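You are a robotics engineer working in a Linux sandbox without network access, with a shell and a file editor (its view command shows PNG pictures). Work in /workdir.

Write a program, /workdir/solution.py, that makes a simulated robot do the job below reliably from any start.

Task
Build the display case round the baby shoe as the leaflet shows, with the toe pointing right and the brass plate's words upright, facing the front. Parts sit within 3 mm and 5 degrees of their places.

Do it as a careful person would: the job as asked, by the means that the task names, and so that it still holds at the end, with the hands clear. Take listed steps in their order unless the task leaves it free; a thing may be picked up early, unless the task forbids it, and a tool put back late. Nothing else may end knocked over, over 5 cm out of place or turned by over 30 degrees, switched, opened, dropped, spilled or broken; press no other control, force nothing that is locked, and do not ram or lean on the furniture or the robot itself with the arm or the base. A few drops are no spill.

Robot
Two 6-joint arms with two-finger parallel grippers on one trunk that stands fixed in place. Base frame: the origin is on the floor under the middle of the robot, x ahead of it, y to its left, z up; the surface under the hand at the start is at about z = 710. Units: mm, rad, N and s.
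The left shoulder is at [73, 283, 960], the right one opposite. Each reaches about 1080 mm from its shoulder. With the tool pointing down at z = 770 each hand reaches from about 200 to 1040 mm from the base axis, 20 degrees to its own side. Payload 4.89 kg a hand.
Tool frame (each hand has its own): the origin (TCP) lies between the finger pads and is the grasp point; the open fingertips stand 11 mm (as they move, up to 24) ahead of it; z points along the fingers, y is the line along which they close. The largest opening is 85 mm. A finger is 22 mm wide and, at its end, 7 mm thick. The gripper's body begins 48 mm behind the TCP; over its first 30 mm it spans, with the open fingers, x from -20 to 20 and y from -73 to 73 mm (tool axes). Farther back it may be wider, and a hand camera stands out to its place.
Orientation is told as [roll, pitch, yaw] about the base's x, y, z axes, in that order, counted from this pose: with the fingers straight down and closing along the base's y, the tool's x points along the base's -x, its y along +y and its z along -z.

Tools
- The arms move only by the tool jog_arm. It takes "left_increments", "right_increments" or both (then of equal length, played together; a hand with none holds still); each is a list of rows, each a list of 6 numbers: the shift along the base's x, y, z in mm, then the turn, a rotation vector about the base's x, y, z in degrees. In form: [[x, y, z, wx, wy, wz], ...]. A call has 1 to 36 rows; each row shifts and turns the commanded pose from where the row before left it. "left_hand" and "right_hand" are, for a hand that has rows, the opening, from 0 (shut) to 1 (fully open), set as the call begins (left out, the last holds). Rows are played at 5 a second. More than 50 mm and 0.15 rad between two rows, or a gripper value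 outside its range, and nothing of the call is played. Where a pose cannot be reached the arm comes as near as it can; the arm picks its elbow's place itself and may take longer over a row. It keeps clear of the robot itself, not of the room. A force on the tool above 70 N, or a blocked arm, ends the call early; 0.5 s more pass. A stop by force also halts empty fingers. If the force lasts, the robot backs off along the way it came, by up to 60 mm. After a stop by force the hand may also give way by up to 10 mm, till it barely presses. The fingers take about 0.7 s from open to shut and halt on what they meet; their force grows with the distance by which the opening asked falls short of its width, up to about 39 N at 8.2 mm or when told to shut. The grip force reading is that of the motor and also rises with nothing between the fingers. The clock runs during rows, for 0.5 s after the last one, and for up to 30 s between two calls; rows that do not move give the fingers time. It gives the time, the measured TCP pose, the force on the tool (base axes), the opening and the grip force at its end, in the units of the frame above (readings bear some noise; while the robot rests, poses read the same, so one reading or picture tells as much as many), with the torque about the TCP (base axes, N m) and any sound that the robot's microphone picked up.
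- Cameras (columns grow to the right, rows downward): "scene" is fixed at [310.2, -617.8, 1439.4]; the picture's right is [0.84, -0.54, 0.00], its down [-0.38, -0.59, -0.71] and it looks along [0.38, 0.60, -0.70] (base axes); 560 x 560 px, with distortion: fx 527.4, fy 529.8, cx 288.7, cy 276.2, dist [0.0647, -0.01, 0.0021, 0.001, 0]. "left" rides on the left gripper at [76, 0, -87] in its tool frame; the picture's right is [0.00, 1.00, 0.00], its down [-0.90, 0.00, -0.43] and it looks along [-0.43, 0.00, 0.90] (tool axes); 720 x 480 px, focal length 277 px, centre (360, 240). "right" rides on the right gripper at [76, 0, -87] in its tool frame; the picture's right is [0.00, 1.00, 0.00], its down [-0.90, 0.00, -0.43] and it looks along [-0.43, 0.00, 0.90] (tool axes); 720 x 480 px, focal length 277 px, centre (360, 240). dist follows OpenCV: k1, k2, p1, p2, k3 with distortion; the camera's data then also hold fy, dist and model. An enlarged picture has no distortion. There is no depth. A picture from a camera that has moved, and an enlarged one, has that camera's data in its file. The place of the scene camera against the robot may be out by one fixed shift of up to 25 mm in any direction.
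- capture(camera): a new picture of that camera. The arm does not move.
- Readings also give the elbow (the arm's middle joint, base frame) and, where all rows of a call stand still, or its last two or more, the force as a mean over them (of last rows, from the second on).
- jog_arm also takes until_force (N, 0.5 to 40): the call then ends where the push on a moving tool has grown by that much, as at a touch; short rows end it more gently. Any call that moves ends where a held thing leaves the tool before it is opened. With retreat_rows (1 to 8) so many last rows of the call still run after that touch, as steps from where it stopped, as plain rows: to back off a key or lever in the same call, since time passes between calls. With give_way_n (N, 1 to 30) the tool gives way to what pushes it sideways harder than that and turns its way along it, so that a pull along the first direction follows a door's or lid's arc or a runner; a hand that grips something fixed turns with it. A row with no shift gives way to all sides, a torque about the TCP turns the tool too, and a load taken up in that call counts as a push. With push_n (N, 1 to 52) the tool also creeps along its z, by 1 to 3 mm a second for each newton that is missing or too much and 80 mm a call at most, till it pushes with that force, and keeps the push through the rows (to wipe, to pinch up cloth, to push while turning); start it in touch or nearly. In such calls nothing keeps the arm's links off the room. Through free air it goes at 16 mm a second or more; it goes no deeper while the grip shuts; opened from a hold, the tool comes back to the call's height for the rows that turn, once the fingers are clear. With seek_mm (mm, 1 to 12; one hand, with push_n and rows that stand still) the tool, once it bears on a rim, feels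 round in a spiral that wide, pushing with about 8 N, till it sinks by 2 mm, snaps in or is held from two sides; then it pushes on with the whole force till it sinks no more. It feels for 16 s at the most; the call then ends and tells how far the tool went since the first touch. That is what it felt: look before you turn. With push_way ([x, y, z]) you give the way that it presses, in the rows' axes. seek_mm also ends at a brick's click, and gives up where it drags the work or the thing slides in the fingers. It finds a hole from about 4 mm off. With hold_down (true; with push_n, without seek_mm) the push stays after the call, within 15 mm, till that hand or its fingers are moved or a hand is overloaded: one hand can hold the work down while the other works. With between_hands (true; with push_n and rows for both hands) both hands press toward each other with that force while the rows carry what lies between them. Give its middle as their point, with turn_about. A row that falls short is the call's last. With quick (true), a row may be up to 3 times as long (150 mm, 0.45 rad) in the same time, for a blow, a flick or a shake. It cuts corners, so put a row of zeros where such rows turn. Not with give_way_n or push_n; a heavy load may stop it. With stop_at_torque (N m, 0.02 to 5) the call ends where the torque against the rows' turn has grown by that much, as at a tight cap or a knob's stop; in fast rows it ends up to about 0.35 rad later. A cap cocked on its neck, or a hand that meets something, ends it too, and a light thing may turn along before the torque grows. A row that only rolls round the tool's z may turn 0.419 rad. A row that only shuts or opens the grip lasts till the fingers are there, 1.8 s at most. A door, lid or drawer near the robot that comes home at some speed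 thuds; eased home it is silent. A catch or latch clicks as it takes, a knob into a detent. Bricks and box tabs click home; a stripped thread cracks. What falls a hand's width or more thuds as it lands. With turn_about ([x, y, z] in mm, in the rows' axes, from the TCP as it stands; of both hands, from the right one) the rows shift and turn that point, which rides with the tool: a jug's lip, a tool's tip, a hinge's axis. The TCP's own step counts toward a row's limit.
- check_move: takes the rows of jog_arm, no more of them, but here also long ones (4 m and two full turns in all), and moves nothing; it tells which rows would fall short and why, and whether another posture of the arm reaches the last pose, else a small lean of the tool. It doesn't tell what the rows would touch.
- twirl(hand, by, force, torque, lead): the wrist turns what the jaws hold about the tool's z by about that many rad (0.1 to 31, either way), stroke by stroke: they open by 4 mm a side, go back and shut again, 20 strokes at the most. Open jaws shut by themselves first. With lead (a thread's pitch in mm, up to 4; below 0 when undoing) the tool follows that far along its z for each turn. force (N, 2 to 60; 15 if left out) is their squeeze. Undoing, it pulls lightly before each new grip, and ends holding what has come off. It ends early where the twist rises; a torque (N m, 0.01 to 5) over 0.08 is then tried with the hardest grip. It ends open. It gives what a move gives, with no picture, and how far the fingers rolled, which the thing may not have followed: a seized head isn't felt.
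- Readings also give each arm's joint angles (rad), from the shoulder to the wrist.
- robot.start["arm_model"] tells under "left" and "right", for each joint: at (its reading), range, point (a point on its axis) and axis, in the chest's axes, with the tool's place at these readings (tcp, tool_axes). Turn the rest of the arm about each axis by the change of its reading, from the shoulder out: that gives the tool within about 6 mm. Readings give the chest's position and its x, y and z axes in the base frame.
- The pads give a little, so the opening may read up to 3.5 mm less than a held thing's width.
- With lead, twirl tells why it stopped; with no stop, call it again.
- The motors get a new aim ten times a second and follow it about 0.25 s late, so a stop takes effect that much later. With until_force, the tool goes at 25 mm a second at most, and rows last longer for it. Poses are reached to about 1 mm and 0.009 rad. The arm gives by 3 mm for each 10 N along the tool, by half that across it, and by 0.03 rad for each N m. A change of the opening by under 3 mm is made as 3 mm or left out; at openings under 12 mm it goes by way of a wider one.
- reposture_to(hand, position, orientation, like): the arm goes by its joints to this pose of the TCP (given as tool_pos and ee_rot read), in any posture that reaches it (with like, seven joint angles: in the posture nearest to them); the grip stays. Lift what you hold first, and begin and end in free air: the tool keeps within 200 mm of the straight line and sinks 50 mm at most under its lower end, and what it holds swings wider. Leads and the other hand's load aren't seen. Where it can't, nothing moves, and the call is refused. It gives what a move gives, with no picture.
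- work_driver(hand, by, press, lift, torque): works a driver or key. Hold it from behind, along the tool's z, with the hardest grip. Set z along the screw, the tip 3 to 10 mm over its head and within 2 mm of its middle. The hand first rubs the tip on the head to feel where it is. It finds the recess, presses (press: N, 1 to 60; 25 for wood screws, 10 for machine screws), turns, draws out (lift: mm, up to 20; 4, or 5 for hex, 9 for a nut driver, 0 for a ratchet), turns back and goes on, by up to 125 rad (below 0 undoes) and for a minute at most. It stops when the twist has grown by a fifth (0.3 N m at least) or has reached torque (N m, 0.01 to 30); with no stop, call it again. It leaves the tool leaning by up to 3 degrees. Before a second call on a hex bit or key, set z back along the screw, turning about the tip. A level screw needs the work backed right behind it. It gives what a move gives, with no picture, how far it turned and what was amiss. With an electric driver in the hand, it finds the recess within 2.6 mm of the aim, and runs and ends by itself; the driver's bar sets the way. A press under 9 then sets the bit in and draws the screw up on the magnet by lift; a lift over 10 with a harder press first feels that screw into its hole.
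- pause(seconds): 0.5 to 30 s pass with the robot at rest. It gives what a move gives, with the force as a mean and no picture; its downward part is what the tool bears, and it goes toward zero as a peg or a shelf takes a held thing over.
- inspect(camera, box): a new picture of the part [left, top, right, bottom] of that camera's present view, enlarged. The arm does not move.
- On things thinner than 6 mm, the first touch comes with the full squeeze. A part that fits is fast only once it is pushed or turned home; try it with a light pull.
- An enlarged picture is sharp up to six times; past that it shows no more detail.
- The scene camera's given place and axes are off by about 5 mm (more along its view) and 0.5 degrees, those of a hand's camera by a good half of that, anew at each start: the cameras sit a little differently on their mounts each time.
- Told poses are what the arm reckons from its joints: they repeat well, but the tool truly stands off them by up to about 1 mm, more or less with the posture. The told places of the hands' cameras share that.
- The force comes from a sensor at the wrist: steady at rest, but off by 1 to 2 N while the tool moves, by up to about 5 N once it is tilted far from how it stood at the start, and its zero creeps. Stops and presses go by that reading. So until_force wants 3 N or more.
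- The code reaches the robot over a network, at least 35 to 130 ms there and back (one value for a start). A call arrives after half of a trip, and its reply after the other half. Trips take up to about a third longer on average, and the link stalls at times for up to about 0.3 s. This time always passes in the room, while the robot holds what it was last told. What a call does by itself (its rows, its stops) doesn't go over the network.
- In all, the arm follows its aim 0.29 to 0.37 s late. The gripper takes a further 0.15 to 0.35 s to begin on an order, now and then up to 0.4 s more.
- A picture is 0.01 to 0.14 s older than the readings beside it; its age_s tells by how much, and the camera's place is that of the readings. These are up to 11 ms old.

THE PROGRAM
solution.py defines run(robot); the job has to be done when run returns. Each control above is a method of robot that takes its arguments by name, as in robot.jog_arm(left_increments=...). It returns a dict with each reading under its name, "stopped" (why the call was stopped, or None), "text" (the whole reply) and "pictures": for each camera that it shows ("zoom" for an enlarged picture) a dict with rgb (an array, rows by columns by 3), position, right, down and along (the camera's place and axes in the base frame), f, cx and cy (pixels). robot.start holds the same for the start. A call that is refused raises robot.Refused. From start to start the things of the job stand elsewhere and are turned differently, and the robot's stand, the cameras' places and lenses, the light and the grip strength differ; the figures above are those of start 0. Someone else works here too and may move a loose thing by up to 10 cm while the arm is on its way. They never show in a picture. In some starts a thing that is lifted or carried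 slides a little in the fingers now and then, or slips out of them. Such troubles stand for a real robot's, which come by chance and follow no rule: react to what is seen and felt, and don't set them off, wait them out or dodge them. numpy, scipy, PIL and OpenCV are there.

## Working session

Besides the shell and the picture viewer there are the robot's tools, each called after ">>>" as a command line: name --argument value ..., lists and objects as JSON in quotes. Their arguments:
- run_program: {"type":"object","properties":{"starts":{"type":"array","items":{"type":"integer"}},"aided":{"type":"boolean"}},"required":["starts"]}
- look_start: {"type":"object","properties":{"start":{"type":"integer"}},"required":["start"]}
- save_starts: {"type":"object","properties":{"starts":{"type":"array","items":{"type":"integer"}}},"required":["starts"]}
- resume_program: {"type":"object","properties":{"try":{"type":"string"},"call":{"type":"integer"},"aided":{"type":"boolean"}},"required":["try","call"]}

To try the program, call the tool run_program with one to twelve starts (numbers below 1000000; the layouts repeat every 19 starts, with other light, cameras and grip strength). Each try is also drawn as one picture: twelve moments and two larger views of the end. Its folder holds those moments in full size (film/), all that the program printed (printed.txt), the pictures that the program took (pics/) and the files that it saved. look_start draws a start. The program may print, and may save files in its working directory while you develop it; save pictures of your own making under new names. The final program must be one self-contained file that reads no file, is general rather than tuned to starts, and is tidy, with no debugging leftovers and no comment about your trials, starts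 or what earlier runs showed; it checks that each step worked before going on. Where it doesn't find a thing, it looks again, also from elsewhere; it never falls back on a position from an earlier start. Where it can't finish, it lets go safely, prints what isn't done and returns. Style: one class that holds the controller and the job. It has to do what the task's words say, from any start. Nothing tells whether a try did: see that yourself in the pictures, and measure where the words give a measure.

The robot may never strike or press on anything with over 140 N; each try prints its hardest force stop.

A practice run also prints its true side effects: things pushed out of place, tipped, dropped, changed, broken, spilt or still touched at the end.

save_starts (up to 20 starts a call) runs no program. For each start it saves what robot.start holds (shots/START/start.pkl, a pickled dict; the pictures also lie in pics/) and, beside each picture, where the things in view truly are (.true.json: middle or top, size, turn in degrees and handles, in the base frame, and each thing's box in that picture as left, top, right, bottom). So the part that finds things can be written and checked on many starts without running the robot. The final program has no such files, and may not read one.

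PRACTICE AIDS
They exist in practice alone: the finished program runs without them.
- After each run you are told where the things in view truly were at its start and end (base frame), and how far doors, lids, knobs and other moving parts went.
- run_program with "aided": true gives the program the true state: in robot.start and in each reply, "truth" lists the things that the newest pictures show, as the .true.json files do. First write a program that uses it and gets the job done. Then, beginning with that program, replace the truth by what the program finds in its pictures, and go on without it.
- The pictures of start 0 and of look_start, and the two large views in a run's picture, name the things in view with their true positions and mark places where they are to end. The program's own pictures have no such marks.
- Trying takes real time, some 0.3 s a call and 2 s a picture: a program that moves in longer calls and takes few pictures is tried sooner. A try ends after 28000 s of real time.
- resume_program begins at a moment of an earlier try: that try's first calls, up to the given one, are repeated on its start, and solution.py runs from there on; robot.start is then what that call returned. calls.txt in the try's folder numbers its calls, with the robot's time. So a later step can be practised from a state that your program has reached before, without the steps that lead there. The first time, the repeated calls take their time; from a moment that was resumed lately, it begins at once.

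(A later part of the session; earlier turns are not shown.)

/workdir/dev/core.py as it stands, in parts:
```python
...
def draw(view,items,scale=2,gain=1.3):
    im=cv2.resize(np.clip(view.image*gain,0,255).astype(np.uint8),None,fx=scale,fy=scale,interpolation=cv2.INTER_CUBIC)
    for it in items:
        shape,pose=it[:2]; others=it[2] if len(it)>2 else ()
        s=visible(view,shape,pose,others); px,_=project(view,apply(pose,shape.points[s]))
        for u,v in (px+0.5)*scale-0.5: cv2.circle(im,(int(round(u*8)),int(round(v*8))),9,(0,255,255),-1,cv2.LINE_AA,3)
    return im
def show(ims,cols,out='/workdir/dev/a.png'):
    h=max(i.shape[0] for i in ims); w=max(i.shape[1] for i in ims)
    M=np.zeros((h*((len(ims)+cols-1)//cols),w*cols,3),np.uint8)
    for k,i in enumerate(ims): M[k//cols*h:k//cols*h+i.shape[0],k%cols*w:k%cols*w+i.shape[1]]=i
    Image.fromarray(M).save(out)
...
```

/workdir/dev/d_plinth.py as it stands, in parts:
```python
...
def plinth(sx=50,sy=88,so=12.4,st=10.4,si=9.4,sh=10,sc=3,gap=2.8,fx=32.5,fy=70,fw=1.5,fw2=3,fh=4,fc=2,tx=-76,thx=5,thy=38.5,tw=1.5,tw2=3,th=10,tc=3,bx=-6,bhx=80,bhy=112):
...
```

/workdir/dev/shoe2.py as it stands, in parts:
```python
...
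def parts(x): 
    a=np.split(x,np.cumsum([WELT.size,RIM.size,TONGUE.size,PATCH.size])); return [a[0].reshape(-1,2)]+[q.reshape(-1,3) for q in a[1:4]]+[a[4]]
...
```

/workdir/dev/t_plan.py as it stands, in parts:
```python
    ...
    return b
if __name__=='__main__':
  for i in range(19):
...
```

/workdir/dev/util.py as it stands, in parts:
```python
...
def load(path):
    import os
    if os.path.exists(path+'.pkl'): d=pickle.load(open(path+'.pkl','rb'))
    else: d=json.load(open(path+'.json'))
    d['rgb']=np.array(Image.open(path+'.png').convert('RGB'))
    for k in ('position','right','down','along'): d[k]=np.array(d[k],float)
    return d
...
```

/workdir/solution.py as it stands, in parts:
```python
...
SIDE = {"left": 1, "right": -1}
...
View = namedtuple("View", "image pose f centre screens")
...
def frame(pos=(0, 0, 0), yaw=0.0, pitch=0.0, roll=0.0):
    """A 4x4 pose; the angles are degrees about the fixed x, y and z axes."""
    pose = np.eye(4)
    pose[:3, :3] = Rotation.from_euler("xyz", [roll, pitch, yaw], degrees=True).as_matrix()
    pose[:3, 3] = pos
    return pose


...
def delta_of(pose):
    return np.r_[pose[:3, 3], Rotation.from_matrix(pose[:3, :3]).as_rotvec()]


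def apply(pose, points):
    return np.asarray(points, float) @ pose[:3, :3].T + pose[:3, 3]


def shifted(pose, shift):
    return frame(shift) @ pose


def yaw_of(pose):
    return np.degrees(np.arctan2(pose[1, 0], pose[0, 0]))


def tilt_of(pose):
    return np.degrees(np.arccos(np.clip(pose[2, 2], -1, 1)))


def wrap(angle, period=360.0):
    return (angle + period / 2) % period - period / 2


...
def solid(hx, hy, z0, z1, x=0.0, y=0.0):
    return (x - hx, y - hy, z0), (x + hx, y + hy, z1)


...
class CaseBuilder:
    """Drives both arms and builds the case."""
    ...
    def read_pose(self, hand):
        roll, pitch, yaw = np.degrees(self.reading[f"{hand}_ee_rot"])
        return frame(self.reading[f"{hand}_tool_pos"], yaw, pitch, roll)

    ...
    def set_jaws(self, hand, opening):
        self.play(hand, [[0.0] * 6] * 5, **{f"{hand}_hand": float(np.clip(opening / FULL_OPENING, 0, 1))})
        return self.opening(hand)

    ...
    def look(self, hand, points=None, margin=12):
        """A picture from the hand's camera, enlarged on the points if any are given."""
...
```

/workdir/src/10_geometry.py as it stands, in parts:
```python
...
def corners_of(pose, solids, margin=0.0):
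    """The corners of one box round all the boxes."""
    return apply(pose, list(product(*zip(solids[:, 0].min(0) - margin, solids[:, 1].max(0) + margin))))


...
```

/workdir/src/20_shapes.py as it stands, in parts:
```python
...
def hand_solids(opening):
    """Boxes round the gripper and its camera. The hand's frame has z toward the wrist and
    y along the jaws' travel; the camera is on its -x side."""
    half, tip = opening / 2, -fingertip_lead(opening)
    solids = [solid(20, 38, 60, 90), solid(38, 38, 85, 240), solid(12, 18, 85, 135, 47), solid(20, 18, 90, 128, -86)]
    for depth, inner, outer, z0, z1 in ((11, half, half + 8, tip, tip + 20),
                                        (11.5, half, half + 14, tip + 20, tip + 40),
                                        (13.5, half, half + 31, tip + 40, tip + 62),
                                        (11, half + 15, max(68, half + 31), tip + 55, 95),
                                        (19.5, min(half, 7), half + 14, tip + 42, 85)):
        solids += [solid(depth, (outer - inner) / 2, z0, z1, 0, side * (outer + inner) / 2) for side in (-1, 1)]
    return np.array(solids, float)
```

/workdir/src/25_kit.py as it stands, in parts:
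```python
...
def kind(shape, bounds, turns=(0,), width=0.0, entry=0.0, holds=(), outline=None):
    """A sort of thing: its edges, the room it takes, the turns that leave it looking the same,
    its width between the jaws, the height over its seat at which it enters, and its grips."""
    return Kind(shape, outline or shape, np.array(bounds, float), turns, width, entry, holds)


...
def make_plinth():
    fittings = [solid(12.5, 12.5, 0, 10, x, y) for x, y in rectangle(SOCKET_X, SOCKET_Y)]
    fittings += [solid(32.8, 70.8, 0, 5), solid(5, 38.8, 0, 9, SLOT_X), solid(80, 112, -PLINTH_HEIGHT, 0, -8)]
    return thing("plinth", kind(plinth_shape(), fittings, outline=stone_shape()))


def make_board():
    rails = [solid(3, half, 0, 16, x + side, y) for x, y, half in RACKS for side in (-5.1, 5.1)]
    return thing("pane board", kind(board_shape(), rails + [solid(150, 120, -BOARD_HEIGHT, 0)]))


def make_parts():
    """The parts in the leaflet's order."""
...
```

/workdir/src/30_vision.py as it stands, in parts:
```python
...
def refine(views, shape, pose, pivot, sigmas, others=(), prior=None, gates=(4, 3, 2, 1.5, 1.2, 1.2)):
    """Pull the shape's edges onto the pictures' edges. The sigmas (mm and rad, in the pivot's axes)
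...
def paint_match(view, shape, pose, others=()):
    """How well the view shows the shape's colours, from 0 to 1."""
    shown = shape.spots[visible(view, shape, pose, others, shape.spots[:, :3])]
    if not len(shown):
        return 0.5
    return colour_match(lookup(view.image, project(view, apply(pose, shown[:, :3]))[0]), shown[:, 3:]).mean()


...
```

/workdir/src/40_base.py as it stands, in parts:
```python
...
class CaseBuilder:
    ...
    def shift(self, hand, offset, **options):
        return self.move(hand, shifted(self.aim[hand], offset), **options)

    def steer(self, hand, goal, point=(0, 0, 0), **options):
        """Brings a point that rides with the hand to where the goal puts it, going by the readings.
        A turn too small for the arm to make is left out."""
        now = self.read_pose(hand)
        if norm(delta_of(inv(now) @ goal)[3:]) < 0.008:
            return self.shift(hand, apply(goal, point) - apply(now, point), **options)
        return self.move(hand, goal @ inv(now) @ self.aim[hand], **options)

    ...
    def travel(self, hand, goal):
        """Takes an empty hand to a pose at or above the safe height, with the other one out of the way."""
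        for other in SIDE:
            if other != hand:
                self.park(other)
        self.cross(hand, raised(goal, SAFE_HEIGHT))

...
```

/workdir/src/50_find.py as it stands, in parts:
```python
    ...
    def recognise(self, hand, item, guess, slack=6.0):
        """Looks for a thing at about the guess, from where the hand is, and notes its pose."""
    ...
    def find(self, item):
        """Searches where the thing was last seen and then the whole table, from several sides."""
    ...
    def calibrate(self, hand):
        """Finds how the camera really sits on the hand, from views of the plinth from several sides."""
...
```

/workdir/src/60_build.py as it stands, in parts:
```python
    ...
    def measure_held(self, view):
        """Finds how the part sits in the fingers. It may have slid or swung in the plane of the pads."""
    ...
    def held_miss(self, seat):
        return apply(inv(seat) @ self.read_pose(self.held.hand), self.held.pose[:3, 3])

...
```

```bash
cd /workdir; cat > dev/log.py <<'E'


import pickle, traceback, time as _time
from PIL import Image
np.set_printoptions(suppress=True,linewidth=220,precision=2)
_L=open('log.txt','w'); _n=[0]
def L(*a): print(*a,file=_L,flush=True)
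def P(p): return '[%.1f %.1f %.1f | y%.1f t%.1f]'%(*p[:3,3],yaw_of(p),tilt_of(p))
def D(p): return delta_of(p)*[1,1,1,57.3,57.3,57.3]
_conv=CaseBuilder.convincing
def conv(self,view,item,fit,others):
    ok=_conv(self,view,item,fit,others); _n[0]+=1; sh=item.kind.shape
    L(f'  #{_n[0]} {"ok " if ok else "BAD"} {item.name} s={fit.support:.2f} n={fit.count} p={paint_match(view,sh,fit.pose,others):.2f}',P(fit.pose), '' if item.pose is None else D(inv(item.pose)@fit.pose))
    pickle.dump((cv2.imencode('.jpg',np.clip(view.image+.5,0,255).astype(np.uint8),[1,97])[1],*view[1:],item.name,fit.pose,item.pose,others,None if self.held is None else self.held.pose),open(f'v{_n[0]:03d}.pkl','wb'))
    return ok
CaseBuilder.convincing=conv
_play=CaseBuilder.play
def play(self,hand,rows,**o):
    r=_play(self,hand,rows,**o); g=self.reading
    if not r or 'until_force' in o or any('hand' in k for k in o) or 'push_n' in o:
        L(f'    c{_c[0]} t={g["time_s"]:.0f} {hand[0]} d={np.sum(rows,0)[:3]} at',P(self.read_pose(hand)),'F',g[hand+'_contact_force'],'w',g[hand+'_grip_width'],*[f'{k}={v:.2f}' for k,v in o.items() if 'hand' in k],'STOP '+str(g['stopped'])[:110] if not r else '')
    if 'sound' in g['text'] or 'heard' in g['text']: L('    SOUND',[l for l in g['text'].split('\n') if 'sound' in l or 'heard' in l])
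    return r
CaseBuilder.play=play
def trace(name,fmt=lambda self,a,r:''):
    f=getattr(CaseBuilder,name)
    def g(self,*a,**k):
        L(f'> {name}',*[x.name if hasattr(x,'name') else x for x in a if isinstance(x,(str,SimpleNamespace))],f'c{_c[0]}')
        try: r=f(self,*a,**k)
        except RuntimeError as e: L(f'! {name}: {e}'); raise
        s=fmt(self,a,r)
        if s: L(f'< {name}',s)
        return r
    setattr(CaseBuilder,name,g)
for n in ('install','find','pull_plinth','line_up','recover','draw_board','return_board','return_plinth'):
    if hasattr(CaseBuilder,n): trace(n)
trace('calibrate',lambda s,a,r:f'{D(s.lens_offset[a[0]])} {P(s.plinth.pose)}')
trace('insert',lambda s,a,r:f'{r} {s.held_miss(a[0])}')
trace('check',lambda s,a,r:f'{a[1].name} {min((D(inv(s.plinth.pose@a[1].place@frame(yaw=t))@a[1].pose) for t in a[1].kind.turns),key=norm)}')
_c=[0]
class Count:
    def __init__(s,r): s.r=r; s.start=r.start; s.Refused=r.Refused
    def __getattr__(s,n):
        def f(**k): _c[0]+=1; return getattr(s.r,n)(**k)
        return f
_run=run
def run(robot):
    t=_time.time()
    try: _run(Count(robot))
    except Exception: L(traceback.format_exc()); print(traceback.format_exc()[-400:])
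    L('real',_time.time()-t)
E
cat > dev/mk.sh <<'E'
#!/bin/bash
cd /workdir; cat src/*.py > dev/final.py; cat dev/final.py dev/log.py "$@" > solution.py; python -m py_compile solution.py && wc -l dev/final.py
E
chmod +x dev/mk.sh; dev/mk.sh
cat > dev/ov.py <<'E'
"""ov.py rundir n n n ... : overlays"""
from core import *
ITEMS={t.name:t for t in [make_plinth(),make_board(),*make_parts()]}
def ld(run,n):
    jpg,pose,f,c,sc,name,fit,prev,others,held=pickle.load(open(f'{run}/v{int(n):03d}.pkl','rb'))
    return View(cv2.imdecode(jpg,1).astype(np.float32),pose,f,c,sc),name,fit,prev,others,held
if __name__=='__main__':
    import os
    run=sys.argv[1] if '/' in sys.argv[1] else glob.glob(f'/workdir/runs/{sys.argv[1]}')[0]; ims=[]
    for n in sys.argv[2:]:
        v,name,fit,prev,others,held=ld(run,n.rstrip('r'))
        im=draw(v,[] if n.endswith('r') else [(ITEMS[name].kind.shape,fit,others)],1,1.25); cv2.putText(im,f'{n} {name}',(5,20),0,.7,(255,255,0),2); ims.append(im)
    if len(ims)>4: ims=[cv2.resize(i,None,fx=.7,fy=.7,interpolation=cv2.INTER_AREA) for i in ims]
    show(ims,3 if len(ims)>4 else min(2,len(ims)))
E
```

```text
1025 dev/final.py
```

>>> run_program --starts '[0]'

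```text
start 0: the program ran to its end; ended at 244 s after 148 calls; force stops 0; side effects: case shoe is still touched; picture: runs/010_start0/film.png
truly, at the start (base frame, mm): stone plinth middle [769.0, 0.0, 727.0], turned -89.0 degrees; felt pad middle [586.0, 251.0, 727.0], turned -89.0 degrees; baby shoe middle [595.0, -200.0, 743.0], turned 103.0 degrees; corner post middle [653.0, 377.0, 768.0], turned -89.0 degrees; corner post middle [654.0, 317.0, 768.0], turned -89.0 degrees; corner post middle [655.0, 257.0, 768.0], turned -89.0 degrees; corner post middle [656.0, 197.0, 768.0], turned -89.0 degrees; back panel middle [820.0, 310.0, 767.0], turned -89.0 degrees; long pane middle [770.0, 309.0, 767.0], turned -89.0 degrees; short pane middle [719.0, 348.0, 767.0], turned -89.0 degrees; short pane middle [721.0, 228.0, 767.0], turned -89.0 degrees; case lid middle [762.0, -261.0, 741.0], turned -80.0 degrees; brass plate middle [581.0, -363.0, 734.0], turned -80.0 degrees; pane board middle [695.0, 288.0, 722.0], turned -89.0 degrees; black tin lid middle [782.0, 477.0, 727.0], turned -100.0 degrees; black polish tin middle [782.0, 477.0, 719.0], turned -100.0 degrees
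truly, at the end (base frame, mm): stone plinth middle [769.0, 0.0, 727.0], turned -89.0 degrees; felt pad middle [778.0, 1.0, 743.0], turned -90.0 degrees; baby shoe middle [779.0, 3.0, 792.0], turned -87.0 degrees; corner post middle [653.0, 377.0, 768.0], turned -89.0 degrees; corner post middle [654.0, 317.0, 768.0], turned -89.0 degrees; corner post middle [655.0, 257.0, 768.0], turned -89.0 degrees; corner post middle [656.0, 197.0, 768.0], turned -89.0 degrees; back panel middle [820.0, 310.0, 767.0], turned -89.0 degrees; long pane middle [770.0, 309.0, 767.0], turned -89.0 degrees; short pane middle [719.0, 348.0, 767.0], turned -89.0 degrees; short pane middle [721.0, 228.0, 767.0], turned -89.0 degrees; case lid middle [762.0, -261.0, 741.0], turned -80.0 degrees; brass plate middle [700.0, 0.0, 750.0], turned -89.0 degrees; sticker middle [940.0, 102.0, 710.0], turned -80.0 degrees; display case leaflet middle [1003.0, -156.0, 843.0], turned -90.0 degrees; right desk drawer middle [644.0, -163.0, 615.0], slid to 0.0 (shut 0.0, open 260.0)
truly, parts that move: right desk drawer slides from 0 (shut) to 260 (open) mm: 0 at the start, 0 to 0 on the way, 0 at the end; left desk drawer slides from 0 (shut) to 260 (open) mm: 0 at the start, 0 to 0 on the way, 0 at the end
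solution.py", line 1019, in build
    self.install(part)
    ~~~~~~~~~~~~^^^^^^
  File "solution.py", line 1054, in g
    try: r=f(self,*a,**k)
           ~^^^^^^^^^^^^^
  File "solution.py", line 981, in install
    self.put(plan.spin)
    ~~~~~~~~^^^^^^^^^^^
  File "solution.py", line 951, in put
    raise RuntimeError("it does not go into its place")
RuntimeError: it does not go into its place
```

```bash
cd /workdir; cut -c1-190 runs/010_start0/log.txt | head -150
```

```text
> find plinth c0
    c3 t=7 r d=[0. 0. 0.] at [751.5 -0.2 1097.1 | y0.0 t0.1] F [-0.4, -0.4, -0.1] w 85.2 right_hand=1.00 
  #1 ok  plinth s=0.99 n=1138 p=0.98 [779.6 -1.0 734.4 | y0.7 t0.2] 
> calibrate right c5
  #2 ok  plinth s=0.98 n=1124 p=0.98 [778.9 -1.7 735.6 | y0.7 t0.3] [-0.73 -0.6   1.24 -0.05  0.09  0.01]
  #3 ok  plinth s=0.99 n=1134 p=0.97 [779.9 -1.6 734.6 | y0.7 t0.2] [ 0.32 -0.55  0.26  0.03  0.06  0.  ]
  #4 ok  plinth s=0.98 n=1133 p=0.98 [780.3 1.5 734.3 | y0.7 t0.2] [ 0.71  2.52 -0.07 -0.01  0.04  0.01]
  #5 ok  plinth s=0.99 n=1138 p=0.97 [778.4 3.6 734.7 | y0.7 t0.2] [-1.16  4.63  0.3  -0.11  0.02  0.02]
  #6 ok  plinth s=0.96 n=1119 p=0.97 [778.7 2.6 736.1 | y0.8 t0.1] [-0.81  3.62  1.7  -0.07 -0.03  0.02]
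  #7 ok  plinth s=0.99 n=1131 p=0.98 [779.7 0.4 735.8 | y0.8 t0.2] [ 0.1   1.45  1.41 -0.08  0.02  0.02]
< calibrate [ 2.82 -4.58 -0.45 -0.18 -0.21  0.1 ] [776.4 0.3 733.2 | y0.5 t0.0]
  #8 ok  lid s=0.93 n=200 p=0.97 [766.5 -261.9 714.4 | y9.5 t0.1] 
  #9 ok  baby shoe s=0.93 n=198 p=0.86 [593.8 -199.7 718.7 | y-167.4 t0.1] 
  #10 ok  brass plate s=0.70 n=114 p=0.48 [584.3 -365.7 714.0 | y10.0 t0.0] [-1.78 -2.41 -0.08  0.    0.05  0.49]
> calibrate left c23
  #11 ok  plinth s=0.94 n=1124 p=0.96 [774.3 -0.1 730.9 | y0.6 t0.3] [-2.14 -0.39 -2.27 -0.2   0.15  0.09]
  #12 ok  plinth s=0.99 n=1134 p=0.93 [772.8 0.2 732.3 | y0.7 t0.2] [-3.63 -0.02 -0.86 -0.13  0.15  0.19]
  #13 ok  plinth s=0.88 n=1131 p=0.92 [774.6 2.6 732.3 | y0.7 t0.1] [-1.79  2.36 -0.88 -0.01  0.1   0.19]
  #14 ok  plinth s=0.92 n=1138 p=0.91 [777.5 3.3 732.0 | y0.7 t0.1] [ 1.05  3.01 -1.14  0.09  0.1   0.2 ]
  #15 ok  plinth s=0.88 n=1121 p=0.91 [777.0 2.0 730.8 | y0.6 t0.2] [ 0.56  1.75 -2.41  0.06  0.18  0.08]
  #16 ok  plinth s=0.92 n=1133 p=0.96 [775.4 1.5 730.6 | y0.6 t0.2] [-1.02  1.24 -2.51 -0.11  0.18  0.09]
< calibrate [-1.51  3.77 -0.69 -0.16  0.1   0.24] [776.8 -0.6 734.6 | y0.5 t0.0]
  #17 ok  pane board s=0.78 n=192 p=0.82 [695.5 286.8 716.8 | y0.9 t0.1] 
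  #18 ok  felt pad s=0.97 n=180 p=0.88 [586.0 249.6 714.8 | y0.9 t0.2] [ 0.01 -0.44 -1.94 -0.03 -0.15 -0.01]
  #19 ok  back right post s=0.97 n=306 p=0.91 [657.0 195.9 717.5 | y0.9 t0.2] [ 0.18 -0.3   0.65  0.01 -0.11  0.01]
  #20 ok  back left post s=0.98 n=306 p=0.86 [655.9 256.2 718.1 | y0.8 t0.2] [-0.04  0.01  1.26  0.09 -0.12 -0.12]
  #21 ok  front right post s=0.97 n=306 p=0.82 [655.1 316.2 717.7 | y0.7 t0.2] [ 0.12  0.09  0.91  0.1  -0.09 -0.16]
  #22 ok  front left post s=0.96 n=306 p=0.87 [654.3 376.5 717.3 | y0.8 t0.1] [ 0.25  0.38  0.5   0.11 -0.06 -0.11]
  #23 ok  long pane s=0.76 n=368 p=0.99 [771.4 307.0 717.0 | y0.9 t0.2] [ 1.26 -0.91  0.09 -0.01 -0.19 -0.03]
  #24 ok  back panel s=0.85 n=239 p=0.74 [820.4 308.6 717.7 | y0.9 t0.1] [ 0.28 -0.08  0.78  0.09 -0.08  0.01]
  #25 ok  right pane s=0.86 n=260 p=0.99 [720.1 227.6 718.3 | y1.1 t0.4] [-1.3   0.49  1.38  0.09  0.47  0.24]
  #26 ok  left pane s=0.74 n=268 p=0.99 [718.9 346.8 718.3 | y1.0 t0.2] [-0.67 -0.33  1.5   0.21  0.18  0.14]
> pull_plinth c48
> install felt pad c48
    c50 t=70 l d=[0. 0. 0.] at [587.5 225.7 890.6 | y-89.3 t0.4] F [0.0, -0.3, 0.2] w 72.4 left_hand=0.85 
  #27 ok  felt pad s=1.00 n=126 p=0.82 [585.5 249.8 716.4 | y0.6 t0.2] [-0.56  0.16  1.62  0.08  0.01 -0.26]
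    c52 t=76 l d=[  -1.87    0.06 -123.03] at [585.2 226.1 768.1 | y-89.3 t0.4] F [0.1, 0.0, 0.1] w 72.4 
  #28 ok  felt pad s=0.94 n=107 p=0.78 [585.2 249.9 717.0 | y0.7 t0.2] [-0.22  0.1   0.61  0.04 -0.    0.11]
    c54 t=78 l d=[ 0.25 -0.26  0.12] at [585.2 226.1 768.2 | y-89.3 t0.4] F [0.2, 0.2, 0.1] w 72.4 
    c55 t=80 l d=[  0.25  -0.26 -24.18] at [585.2 225.9 744.0 | y-89.3 t0.4] F [0.4, -0.5, 0.7] w 72.4 
    c56 t=83 l d=[0. 0. 0.] at [585.1 225.9 744.0 | y-89.3 t0.4] F [0.5, -0.2, 0.5] w 58.0 left_hand=0.00 
> line_up c59
  #29 ok  felt pad s=0.98 n=83 p=0.81 [777.7 0.7 750.4 | y0.7 t0.4] [ 0.17  0.58  0.27  0.37  0.1  -0.03]
  #30 ok  plinth s=0.97 n=261 p=0.90 [776.7 -0.6 734.6 | y0.6 t0.0] [-0.1   0.05 -0.02  0.02  0.    0.02]
> insert c61
    c62 t=95 l d=[-0.72 -0.76 -7.5 ] at [777.2 -24.5 769.8 | y-89.8 t0.4] F [0.0, -0.2, -0.4] w 58.0 
    c63 t=99 l d=[  0.     0.   -11.72] at [777.1 -24.9 760.3 | y-89.7 t0.3] F [0.0, 0.0, -0.2] w 58.0 STOP stopped in row 17 (left hand): the force on the tool changed by as much as was ask
< insert True [ 0.24 -0.1  -1.16]
    c64 t=101 l d=[0. 0. 0.] at [777.1 -25.0 760.3 | y-89.7 t0.3] F [0.2, 0.0, 0.0] w 72.1 left_hand=0.85 
> check left felt pad c66
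    c67 t=107 l d=[0. 0. 0.] at [777.0 -24.9 889.7 | y-89.7 t0.3] F [0.0, -0.4, -0.3] w 84.8 left_hand=1.00 
  #31 ok  plinth s=0.92 n=836 p=0.93 [776.6 -0.8 734.5 | y0.5 t0.0] [-0.14 -0.21 -0.13 -0.02 -0.02 -0.03]
  #32 ok  felt pad s=1.00 n=126 p=0.84 [776.9 -0.6 735.1 | y0.3 t0.2] [ 0.15  0.03  0.53  0.13 -0.01 -0.29]
< check felt pad [ 0.28  0.24  0.66  0.15  0.02 -0.25]
> install brass plate c69
    c72 t=120 r d=[0. 0. 0.] at [583.9 -366.1 889.4 | y99.9 t0.1] F [-0.1, -0.5, -0.2] w 17.2 right_hand=0.20 
  #33 ok  brass plate s=1.00 n=115 p=0.50 [579.9 -362.0 715.0 | y9.9 t0.1] [-3.73  4.39  0.94 -0.02  0.18 -0.01]
    c74 t=125 r d=[  -3.93    4.11 -109.43] at [579.1 -362.0 779.2 | y99.9 t0.1] F [0.1, -0.3, 0.2] w 17.2 
  #34 ok  brass plate s=1.00 n=115 p=0.29 [580.0 -362.3 715.9 | y9.7 t0.1] [ 0.05 -0.33  0.95  0.01 -0.01 -0.25]
    c76 t=127 r d=[ 0.98 -0.31  1.72] at [580.0 -362.4 781.5 | y99.9 t0.1] F [0.1, -0.4, -0.1] w 17.2 
    c77 t=130 r d=[  0.08   0.09 -23.09] at [580.3 -362.1 757.9 | y99.9 t0.1] F [-0.2, 0.0, 0.3] w 17.2 
    c78 t=132 r d=[0. 0. 0.] at [580.3 -362.1 757.9 | y99.9 t0.1] F [0.0, 0.3, 0.2] w 2.7 right_hand=0.00 
> line_up c81
  #35 ok  brass plate s=1.00 n=57 p=0.59 [696.5 -3.3 753.8 | y0.8 t0.4] [-0.61 -0.7   1.52  0.46  0.37  0.21]
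  #36 ok  plinth s=0.99 n=562 p=0.96 [776.3 -0.1 733.6 | y0.6 t0.1] [-0.32  0.66 -0.85  0.08  0.09  0.02]
    c84 t=143 r d=[ 1.85  2.55 -0.69] at [698.9 0.1 793.2 | y90.8 t0.1] F [-0.1, -0.7, -0.4] w 2.7 
  #37 ok  brass plate s=1.00 n=74 p=0.46 [698.0 -0.7 752.5 | y0.7 t0.6] [-0.26  0.24  0.13  0.    0.19 -0.17]
  #38 ok  plinth s=0.99 n=553 p=0.95 [776.3 -0.0 733.6 | y0.5 t0.1] [ 0.01  0.14 -0.06 -0.02  0.06 -0.02]
> insert c86
    c87 t=146 r d=[-0.08  0.29 -6.47] at [699.1 0.5 786.8 | y90.8 t0.6] F [0.2, -0.5, -0.3] w 2.7 
    c88 t=150 r d=[  0.     0.   -15.58] at [698.8 0.6 774.0 | y90.8 t0.6] F [0.4, -0.1, 0.7] w 2.7 STOP stopped in row 22 (right hand): the force on the tool changed by as much as was asked
< insert True [-0.01  0.19 -0.72]
    c89 t=152 r d=[0. 0. 0.] at [698.8 0.6 774.0 | y90.8 t0.6] F [0.2, -0.1, 0.0] w 16.8 right_hand=0.20 
> check right brass plate c91
    c92 t=159 r d=[0. 0. 0.] at [698.6 0.8 890.2 | y90.8 t0.6] F [-0.2, -0.2, -0.5] w 85.2 right_hand=1.00 
  #39 ok  plinth s=0.96 n=733 p=0.97 [776.5 0.1 733.4 | y0.6 t0.1] [ 0.19  0.09 -0.22 -0.02 -0.05  0.02]
  #40 ok  brass plate s=1.00 n=83 p=0.42 [698.6 -0.6 733.2 | y0.5 t0.1] [ 0.34  0.14 -0.51 -0.04 -0.06 -0.08]
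< check brass plate [ 0.15  0.08 -0.23 -0.02 -0.01 -0.1 ]
> install baby shoe c94
    c96 t=168 r d=[0. 0. 0.] at [598.0 -213.1 889.6 | y-77.2 t0.4] F [-0.2, -0.5, -0.1] w 62.4 right_hand=0.73 
  #41 ok  baby shoe s=0.84 n=233 p=0.87 [594.2 -199.4 717.8 | y-167.2 t0.2] [-0.41 -0.15 -0.98  0.03  0.08  0.19]
    c98 t=173 r d=[  0.89  -0.61 -88.65] at [597.7 -213.4 801.2 | y-77.2 t0.4] F [0.0, -0.5, 0.4] w 62.4 
  #42 ok  baby shoe s=0.80 n=189 p=0.91 [594.4 -199.4 717.9 | y-167.3 t0.2] [-0.15  0.    0.17  0.   -0.08 -0.16]
    c100 t=175 r d=[ 1.34 -0.29 -0.11] at [598.6 -214.1 801.3 | y-77.2 t0.4] F [0.3, -0.7, 0.3] w 62.4 
    c101 t=179 r d=[  0.44   0.41 -52.33] at [599.0 -213.4 749.0 | y-77.2 t0.4] F [0.3, -0.4, -0.1] w 62.4 
    c102 t=182 r d=[0. 0. 0.] at [599.6 -213.1 750.4 | y-77.2 t0.7] F [1.9, 0.4, 2.8] w 32.5 right_hand=0.00 
> line_up c105
  #43 ok  baby shoe s=0.89 n=80 p=0.76 [774.8 5.9 755.0 | y-2.6 t11.3] [ 0.12  3.54 -6.35 10.67 -0.67 -3.1 ]
  #44 ok  plinth s=0.98 n=370 p=0.89 [776.5 -0.2 733.2 | y0.5 t0.1] [ 0.06 -0.25 -0.13 -0.02 -0.02 -0.03]
    c108 t=194 r d=[1.67 1.3  3.88] at [775.6 17.6 797.8 | y94.0 t11.3] F [0.4, -0.1, -0.9] w 32.5 
  #45 ok  baby shoe s=0.90 n=107 p=0.78 [777.4 -0.9 763.4 | y1.1 t1.3] [ 0.18 -0.3   1.66 -0.72 -0.35  0.37]
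  #46 ok  plinth s=0.95 n=394 p=0.98 [776.7 -0.2 733.3 | y0.5 t0.1] [ 0.16 -0.07  0.12 -0.01 -0.    0.02]
    c111 t=197 r d=[-0.26 -0.22 -1.37] at [775.4 17.5 796.6 | y93.4 t9.9] F [0.1, 0.1, -0.9] w 32.5 
  #47 ok  baby shoe s=0.93 n=102 p=0.77 [776.7 -0.2 761.5 | y0.9 t0.5] [-0.26 -0.19  0.09 -0.36  0.62  0.38]
  #48 ok  plinth s=0.98 n=369 p=0.98 [776.3 -0.0 733.2 | y0.6 t0.1] [-0.38  0.23 -0.18  0.01  0.01  0.01]
> insert c113
    c114 t=200 r d=[-0.52 -0.1  -7.4 ] at [774.4 17.5 789.6 | y92.9 t9.5] F [-0.8, 0.2, 1.1] w 32.5 
    c116 t=203 r d=[ 0.5   0.09 -4.14] at [775.3 16.7 789.4 | y92.9 t9.5] F [-0.8, 0.5, 0.3] w 32.5 
    c118 t=206 r d=[-0.4   0.49 -3.14] at [774.8 17.9 789.5 | y92.9 t9.5] F [-0.2, 0.3, 0.1] w 32.5 
    c120 t=210 r d=[  0.     0.   -10.84] at [774.9 17.9 789.4 | y92.9 t9.5] F [0.2, -0.3, 0.0] w 32.5 STOP stopped in row 10 (right hand): the force on the tool changed by as much as was as
< insert False [-0.1   0.61  3.14]
> line_up c121
  #49 ok  baby shoe s=0.91 n=108 p=0.79 [775.9 0.4 761.3 | y0.5 t0.7] [0.   0.05 0.14 0.38 0.1  0.05]
  #50 ok  plinth s=0.98 n=400 p=0.98 [776.5 0.0 733.3 | y0.6 t0.1] [ 0.17  0.02  0.12  0.01 -0.01  0.01]
> insert c123
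    c124 t=214 r d=[ 0.57  0.01 -7.24] at [775.5 17.3 789.7 | y92.9 t10.1] F [-0.3, -0.4, 1.5] w 32.5 
    c126 t=217 r d=[-0.12  0.18 -3.57] at [774.8 17.8 789.7 | y92.9 t10.1] F [0.4, -0.9, 1.1] w 32.5 
    c128 t=220 r d=[-0.22  0.38 -4.07] at [775.2 17.5 789.9 | y92.9 t10.1] F [-0.2, -0.5, 1.0] w 32.5 
    c129 t=222 r d=[ 0.    0.   -7.37] at [775.4 17.5 789.1 | y92.9 t9.9] F [0.3, -0.3, 0.2] w 32.8 STOP stopped in row 7 (right hand): the force on the tool changed by as much as was asked;
< insert False [ 0.05 -0.1   2.98]
> line_up c130
  #51 ok  baby shoe s=0.88 n=112 p=0.80 [776.4 0.7 761.7 | y0.2 t1.3] [-0.04 -0.14  0.32  0.7  -0.9  -0.26]
  #52 ok  plinth s=0.98 n=378 p=0.99 [776.5 -0.0 733.5 | y0.5 t0.1] [ 0.04 -0.05  0.2   0.02  0.02 -0.01]
    c133 t=226 r d=[ 0.68 -0.42 -0.2 ] at [775.5 17.4 796.0 | y93.4 t10.9] F [0.1, 0.1, -0.8] w 32.5 
  #53 ok  baby shoe s=0.91 n=112 p=0.80 [776.1 -0.6 761.8 | y0.8 t1.2] [-0.05  0.3   0.21 -0.35  0.82  0.24]
  #54 ok  plinth s=0.98 n=360 p=0.98 [776.5 0.2 733.3 | y0.5 t0.1] [-0.    0.2  -0.16  0.02 -0.   -0.02]
    c136 t=229 r d=[-0.1   0.76 -0.06] at [776.0 18.3 795.9 | y93.3 t10.3] F [-0.1, 0.2, -0.9] w 32.5 
  #55 ok  baby shoe s=0.94 n=110 p=0.76 [777.1 0.4 761.5 | y0.7 t0.5] [ 0.01  0.07  0.26  0.03 -0.62 -0.1 ]
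  #56 ok  plinth s=0.99 n=377 p=0.97 [776.4 0.0 733.4 | y0.6 t0.1] [-0.06 -0.13  0.11 -0.    0.    0.03]
> insert c138
    c139 t=232 r d=[-0.52 -0.26 -6.8 ] at [775.1 18.8 789.7 | y93.0 t10.4] F [0.2, -0.7, 2.2] w 32.5 
    c141 t=235 r d=[ 0.37 -0.5  -3.68] at [775.9 18.1 789.6 | y93.1 t10.3] F [0.3, 0.1, -0.8] w 32.5 
    c142 t=236 r d=[ 0.    0.   -6.98] at [776.0 18.0 789.2 | y93.1 t10.3] F [0.4, 0.1, 0.5] w 32.5 STOP stopped in row 5 (right hand): the force on the tool changed by as much as was asked;
< insert False [0.56 0.   3.08]
> line_up c143
  #57 ok  baby shoe s=0.89 n=109 p=0.79 [776.7 0.0 761.9 | y0.7 t0.8] [-0.18  0.    0.31  0.11  0.8   0.22]
  #58 ok  plinth s=0.98 n=378 p=0.98 [776.4 0.1 733.3 | y0.5 t0.1] [ 0.01  0.04 -0.15  0.01  0.   -0.01]
> insert c145
    c146 t=241 r d=[-0.66  0.15 -7.59] at [775.2 18.3 790.0 | y93.0 t10.6] F [0.1, -0.4, 2.1] w 32.5 
    c147 t=242 r d=[ 0.    0.   -7.85] at [775.4 18.4 789.2 | y93.0 t10.4] F [1.1, -0.1, 0.3] w 32.8 STOP stopped in row 6 (right hand): the force on the tool changed by as much as was asked
< insert False [0.1  0.3  3.46]
! install: it does not go into its place
Traceback (most recent call last):
  File "solution.py", line 1074, in run
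    try: _run(Count(robot))
         ~~~~^^^^^^^^^^^^^^
  File "solution.py", line 1025, in run
    CaseBuilder(robot).build()
    ~~~~~~~~~~~~~~~~~~~~~~~~^^
  File "solution.py", line 1019, in build
    self.install(part)
    ~~~~~~~~~~~~^^^^^^
  File "solution.py", line 1054, in g
    try: r=f(self,*a,**k)
           ~^^^^^^^^^^^^^
  File "solution.py", line 981, in install
    self.put(plan.spin)
    ~~~~~~~~^^^^^^^^^^^
  File "solution.py", line 951, in put
    raise RuntimeError("it does not go into its place")
```

```bash
cd /workdir/dev; python ov.py 010_start0 42 43 47 48 29 35; grep -n "" ../runs/010_start0/calls.txt | sed -n '119,121p' | cut -c1-600
```

```text
119:119 207.1 s jog_arm
120:120 209.8 s jog_arm
121:121 211.4 s jog_arm
```

View /workdir/dev/a.png

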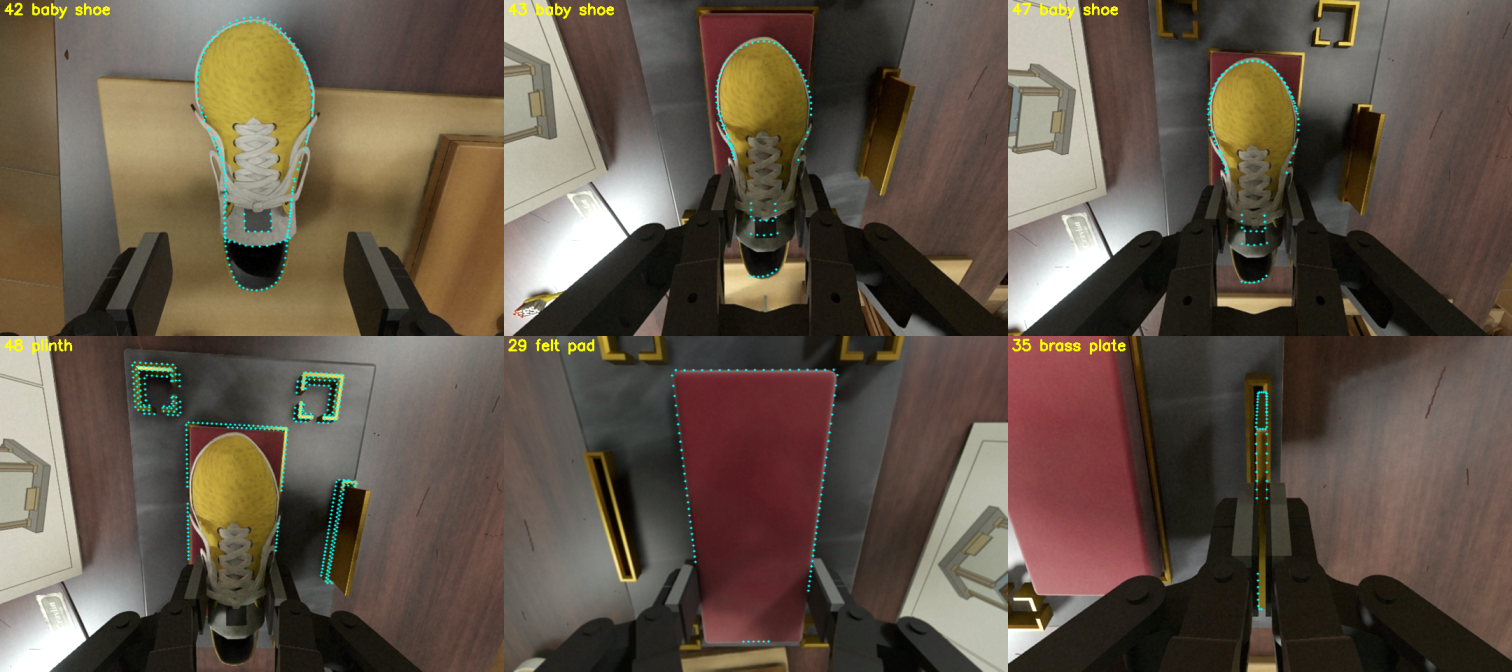

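View /workdir/runs/010_start0/film.png

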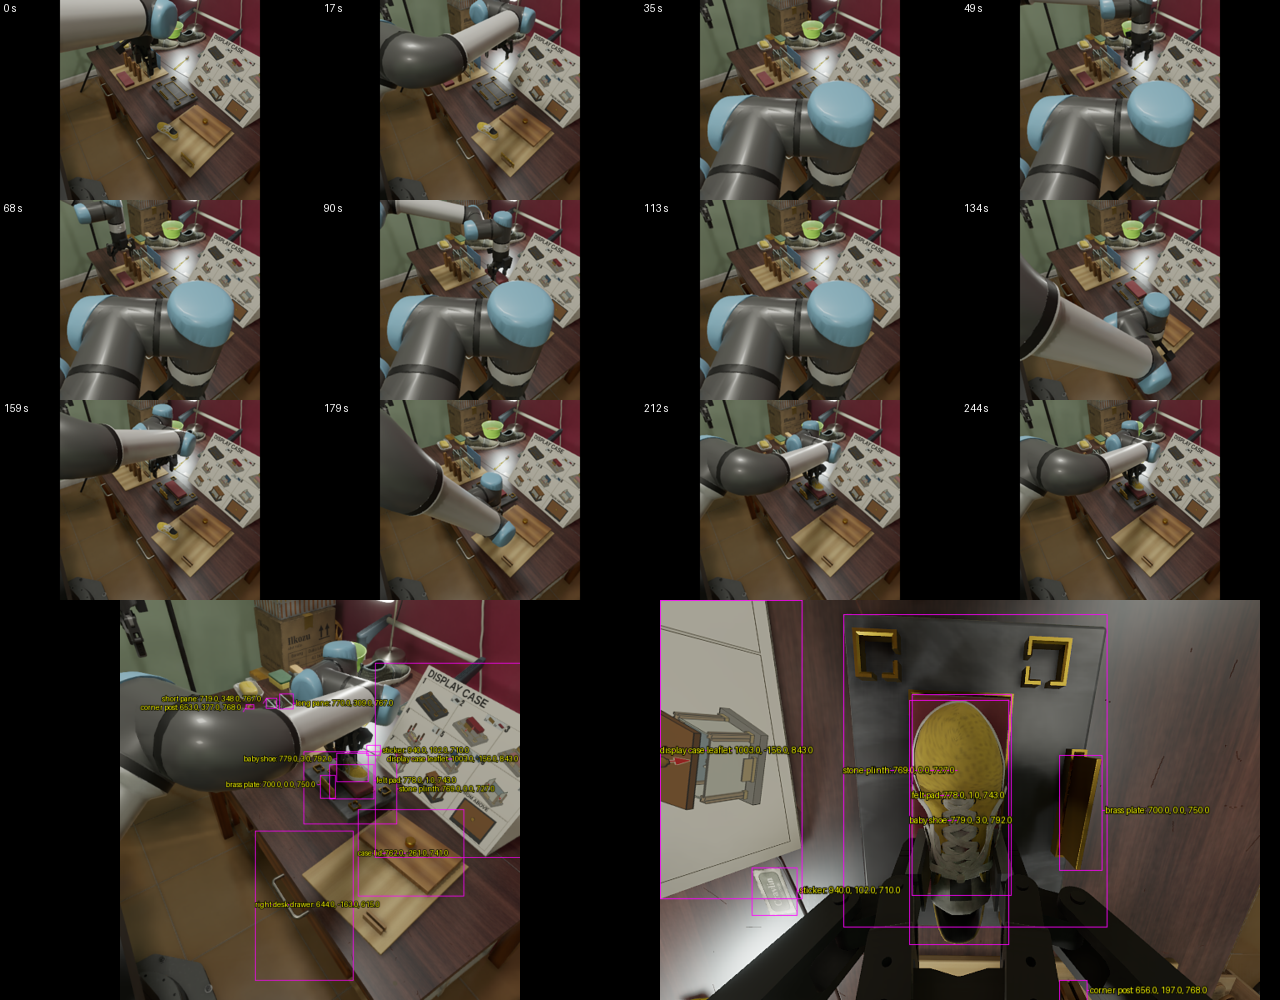

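```bash
cd /workdir/dev; python - <<'E'
from ov import *
v,name,fit,prev,others,held=ld('../runs/010_start0',43)
sh=ITEMS[name].kind.shape
f=refine([v],sh,prev,np.eye(4),np.array([2,2,2,.03,.03,.05]),others,gates=(8,6,4,3,2,1.5,1.2,1.2)); print(f[1:],delta_of(inv(prev)@f.pose)*[1,1,1,57,57,57])
show([draw(v,[(sh,p,others)],2,1.8)[40:900,470:1000] for p in (prev,f.pose)]+[draw(v,[],2,1.8)[40:900,470:1000]],3)
E
```

```text
(np.float64(0.8), 90) [ 0.75  1.04 -0.29 -0.33 -1.32 -0.71]
```

View /workdir/dev/a.png

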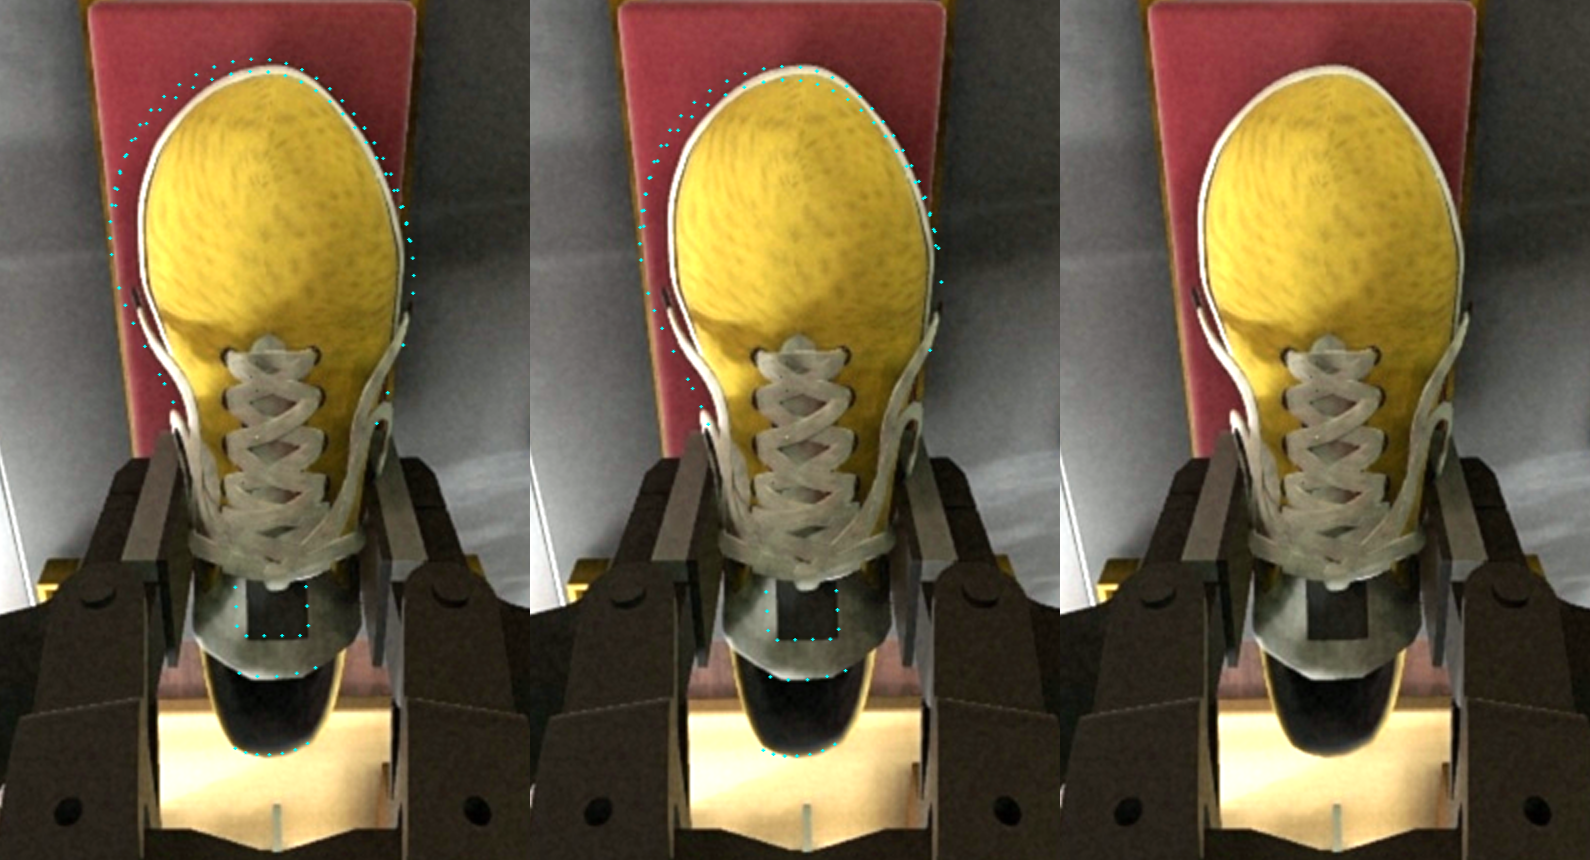

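```bash
cd /workdir; python - <<'E'
s=open('dev/log.py').read()
s=s.replace("_c=[0]\n","""_c=[0]
_inst=CaseBuilder.install
def snapshot(self):
    st={k:v for k,v in vars(self).items() if k not in('robot','reading','lens','plinth','board','parts','held') and not callable(v)}
    pickle.dump(dict(st=st,lens={h:{k:self.lens[h][k] for k in('f','cx','cy')} for h in SIDE},things=[{k:v for k,v in vars(t).items() if k!='kind'} for t in (self.plinth,self.board,*self.parts)],
        start={k:self.robot.start[k] for k in('chest position','arm_model')},call=_c[0]),open(f'state{_c[0]}.pkl','wb'))
def inst(self,part): snapshot(self); return _inst(self,part)
CaseBuilder.install=inst
def revive(robot,blob):
    import base64; S=pickle.loads(base64.b64decode(blob)); b=CaseBuilder.__new__(CaseBuilder); b.robot=Count(robot); b.reading=robot.start
    b.robot.start={**robot.start,**S['start']}; vars(b).update(S['st']); b.lens={h:{**S['lens'][h],'rgb':np.zeros((480,720,3))} for h in SIDE}
    b.plinth,b.board,b.parts,b.held=make_plinth(),make_board(),make_parts(),None; _c[0]=S['call']
    for t,d in zip((b.plinth,b.board,*b.parts),S['things']): vars(t).update(d)
    return b
""")
s=s.replace("""        def f(**k): _c[0]+=1; return getattr(s.r,n)(**k)
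""","""        def f(**k):
            _c[0]+=1; r=getattr(s.r,n)(**k)
            if 'truth' in r and r['truth']: _T[:]=r['truth']['things'] if isinstance(r['truth'],dict) else r['truth']
            return r
""").replace("class Count:","_T=[]\ndef TR(name): return [(t['centre'],t['yaw']+90,t['tilt']) for t in _T if t['name']==name]\nclass Count:")
s=s.replace("print(traceback.format_exc()[-400:])","print(traceback.format_exc()[-150:])")
s=s.replace("'STOP '+str(g['stopped'])[:110] if not r else '')","('STOP '+str(g['stopped']).replace('the force on the tool changed by as much as was asked','touch').replace('stopped in ','')[:130]) if not r else '')")
open('dev/log.py','w').write(s)
E
cat > dev/rs.sh <<'E'
#!/bin/bash
# rs.sh rundir call snippet : builds solution.py that revives the state and calls body(b)
cd /workdir; { echo; echo "_BLOB='$(base64 -w0 runs/$1/state$2.pkl)'"; cat $3; cat <<'F'
def run(robot):
    t=_time.time()
    try: body(revive(robot,_BLOB))
    except Exception: L(traceback.format_exc()); print(traceback.format_exc()[-150:])
    L('real',_time.time()-t)
F
} > dev/_rs.py; dev/mk.sh dev/_rs.py
E
chmod +x dev/rs.sh
python - <<'E'
s=open('/workdir/src/20_shapes.py').read()
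a=s.index('    for depth, inner, outer, z0, z1 in'); b=s.index('        solids += [solid(depth')
s=s[:a]+'''    for depth, inner, outer, z0, z1 in ((11, half, half + 8, tip, tip + 20),
                                        (11.5, half, half + 14, tip + 20, tip + 40),
                                        (13.5, half, half + 31, tip + 40, tip + 62),
                                        (11, half + 15, max(68, half + 31), tip + 55, 95),
                                        (19.5, half, half + 14, tip + 42, 48),
                                        (19.5, min(half, 7), half + 14, 48, 85)):
'''+s[b:]
open('/workdir/src/20_shapes.py','w').write(s)
E
cat > dev/_x.py <<'E'
def run(robot):
    b=CaseBuilder(Count(robot)); b.find(b.plinth); b.calibrate('right'); sh=b.parts[2]; h='right'
    b.find(sh); snapshot(b)
    for y,z,yaw in ((0,19,90),(0,15,-90),(-12,15,90),(8,15,90),(25,19,90),(-28,15,90)):
        if abs(wrap(yaw_of(sh.pose)+yaw))>130: yaw=-yaw
        g=frame((-1.5,y,z),yaw)@frame((0,0,12)); L('GRIP',y,z,yaw)
        b.travel(h,sh.pose@g); b.set_jaws(h,70); b.recognise(h,sh,sh.pose,8.); L('   T0',TR('baby shoe'))
        b.steer(h,sh.pose@g,pace=5,until_force=6); b.set_jaws(h,0); b.held=SimpleNamespace(part=sh,hand=h,pose=inv(b.read_pose(h))@sh.pose)
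        v=b.look(h,corners_of(sh.pose,sh.kind.bounds,8)); L('   T1',TR('baby shoe'))
        b.shift(h,[0,0,30],pace=5); sh.pose=b.read_pose(h)@b.held.pose; v=b.look(h,corners_of(sh.pose,sh.kind.bounds,8)); L('   T2',TR('baby shoe'),'exp',apply(sh.pose,[0,0,25]),yaw_of(sh.pose)); keep=sh.pose; b.measure_held(v)
        b.shift(h,[0,0,-33],pace=2,until_force=4); b.set_jaws(h,70); b.held=None; sh.pose=shifted(keep,[0,0,-30]); b.shift(h,[0,0,60],pace=8)
    b.travel(h,sh.pose@g); b.recognise(h,sh,sh.pose,8.); L('   T0',TR('baby shoe'))
E
dev/mk.sh dev/_x.py
```

```text
1026 dev/final.py
```

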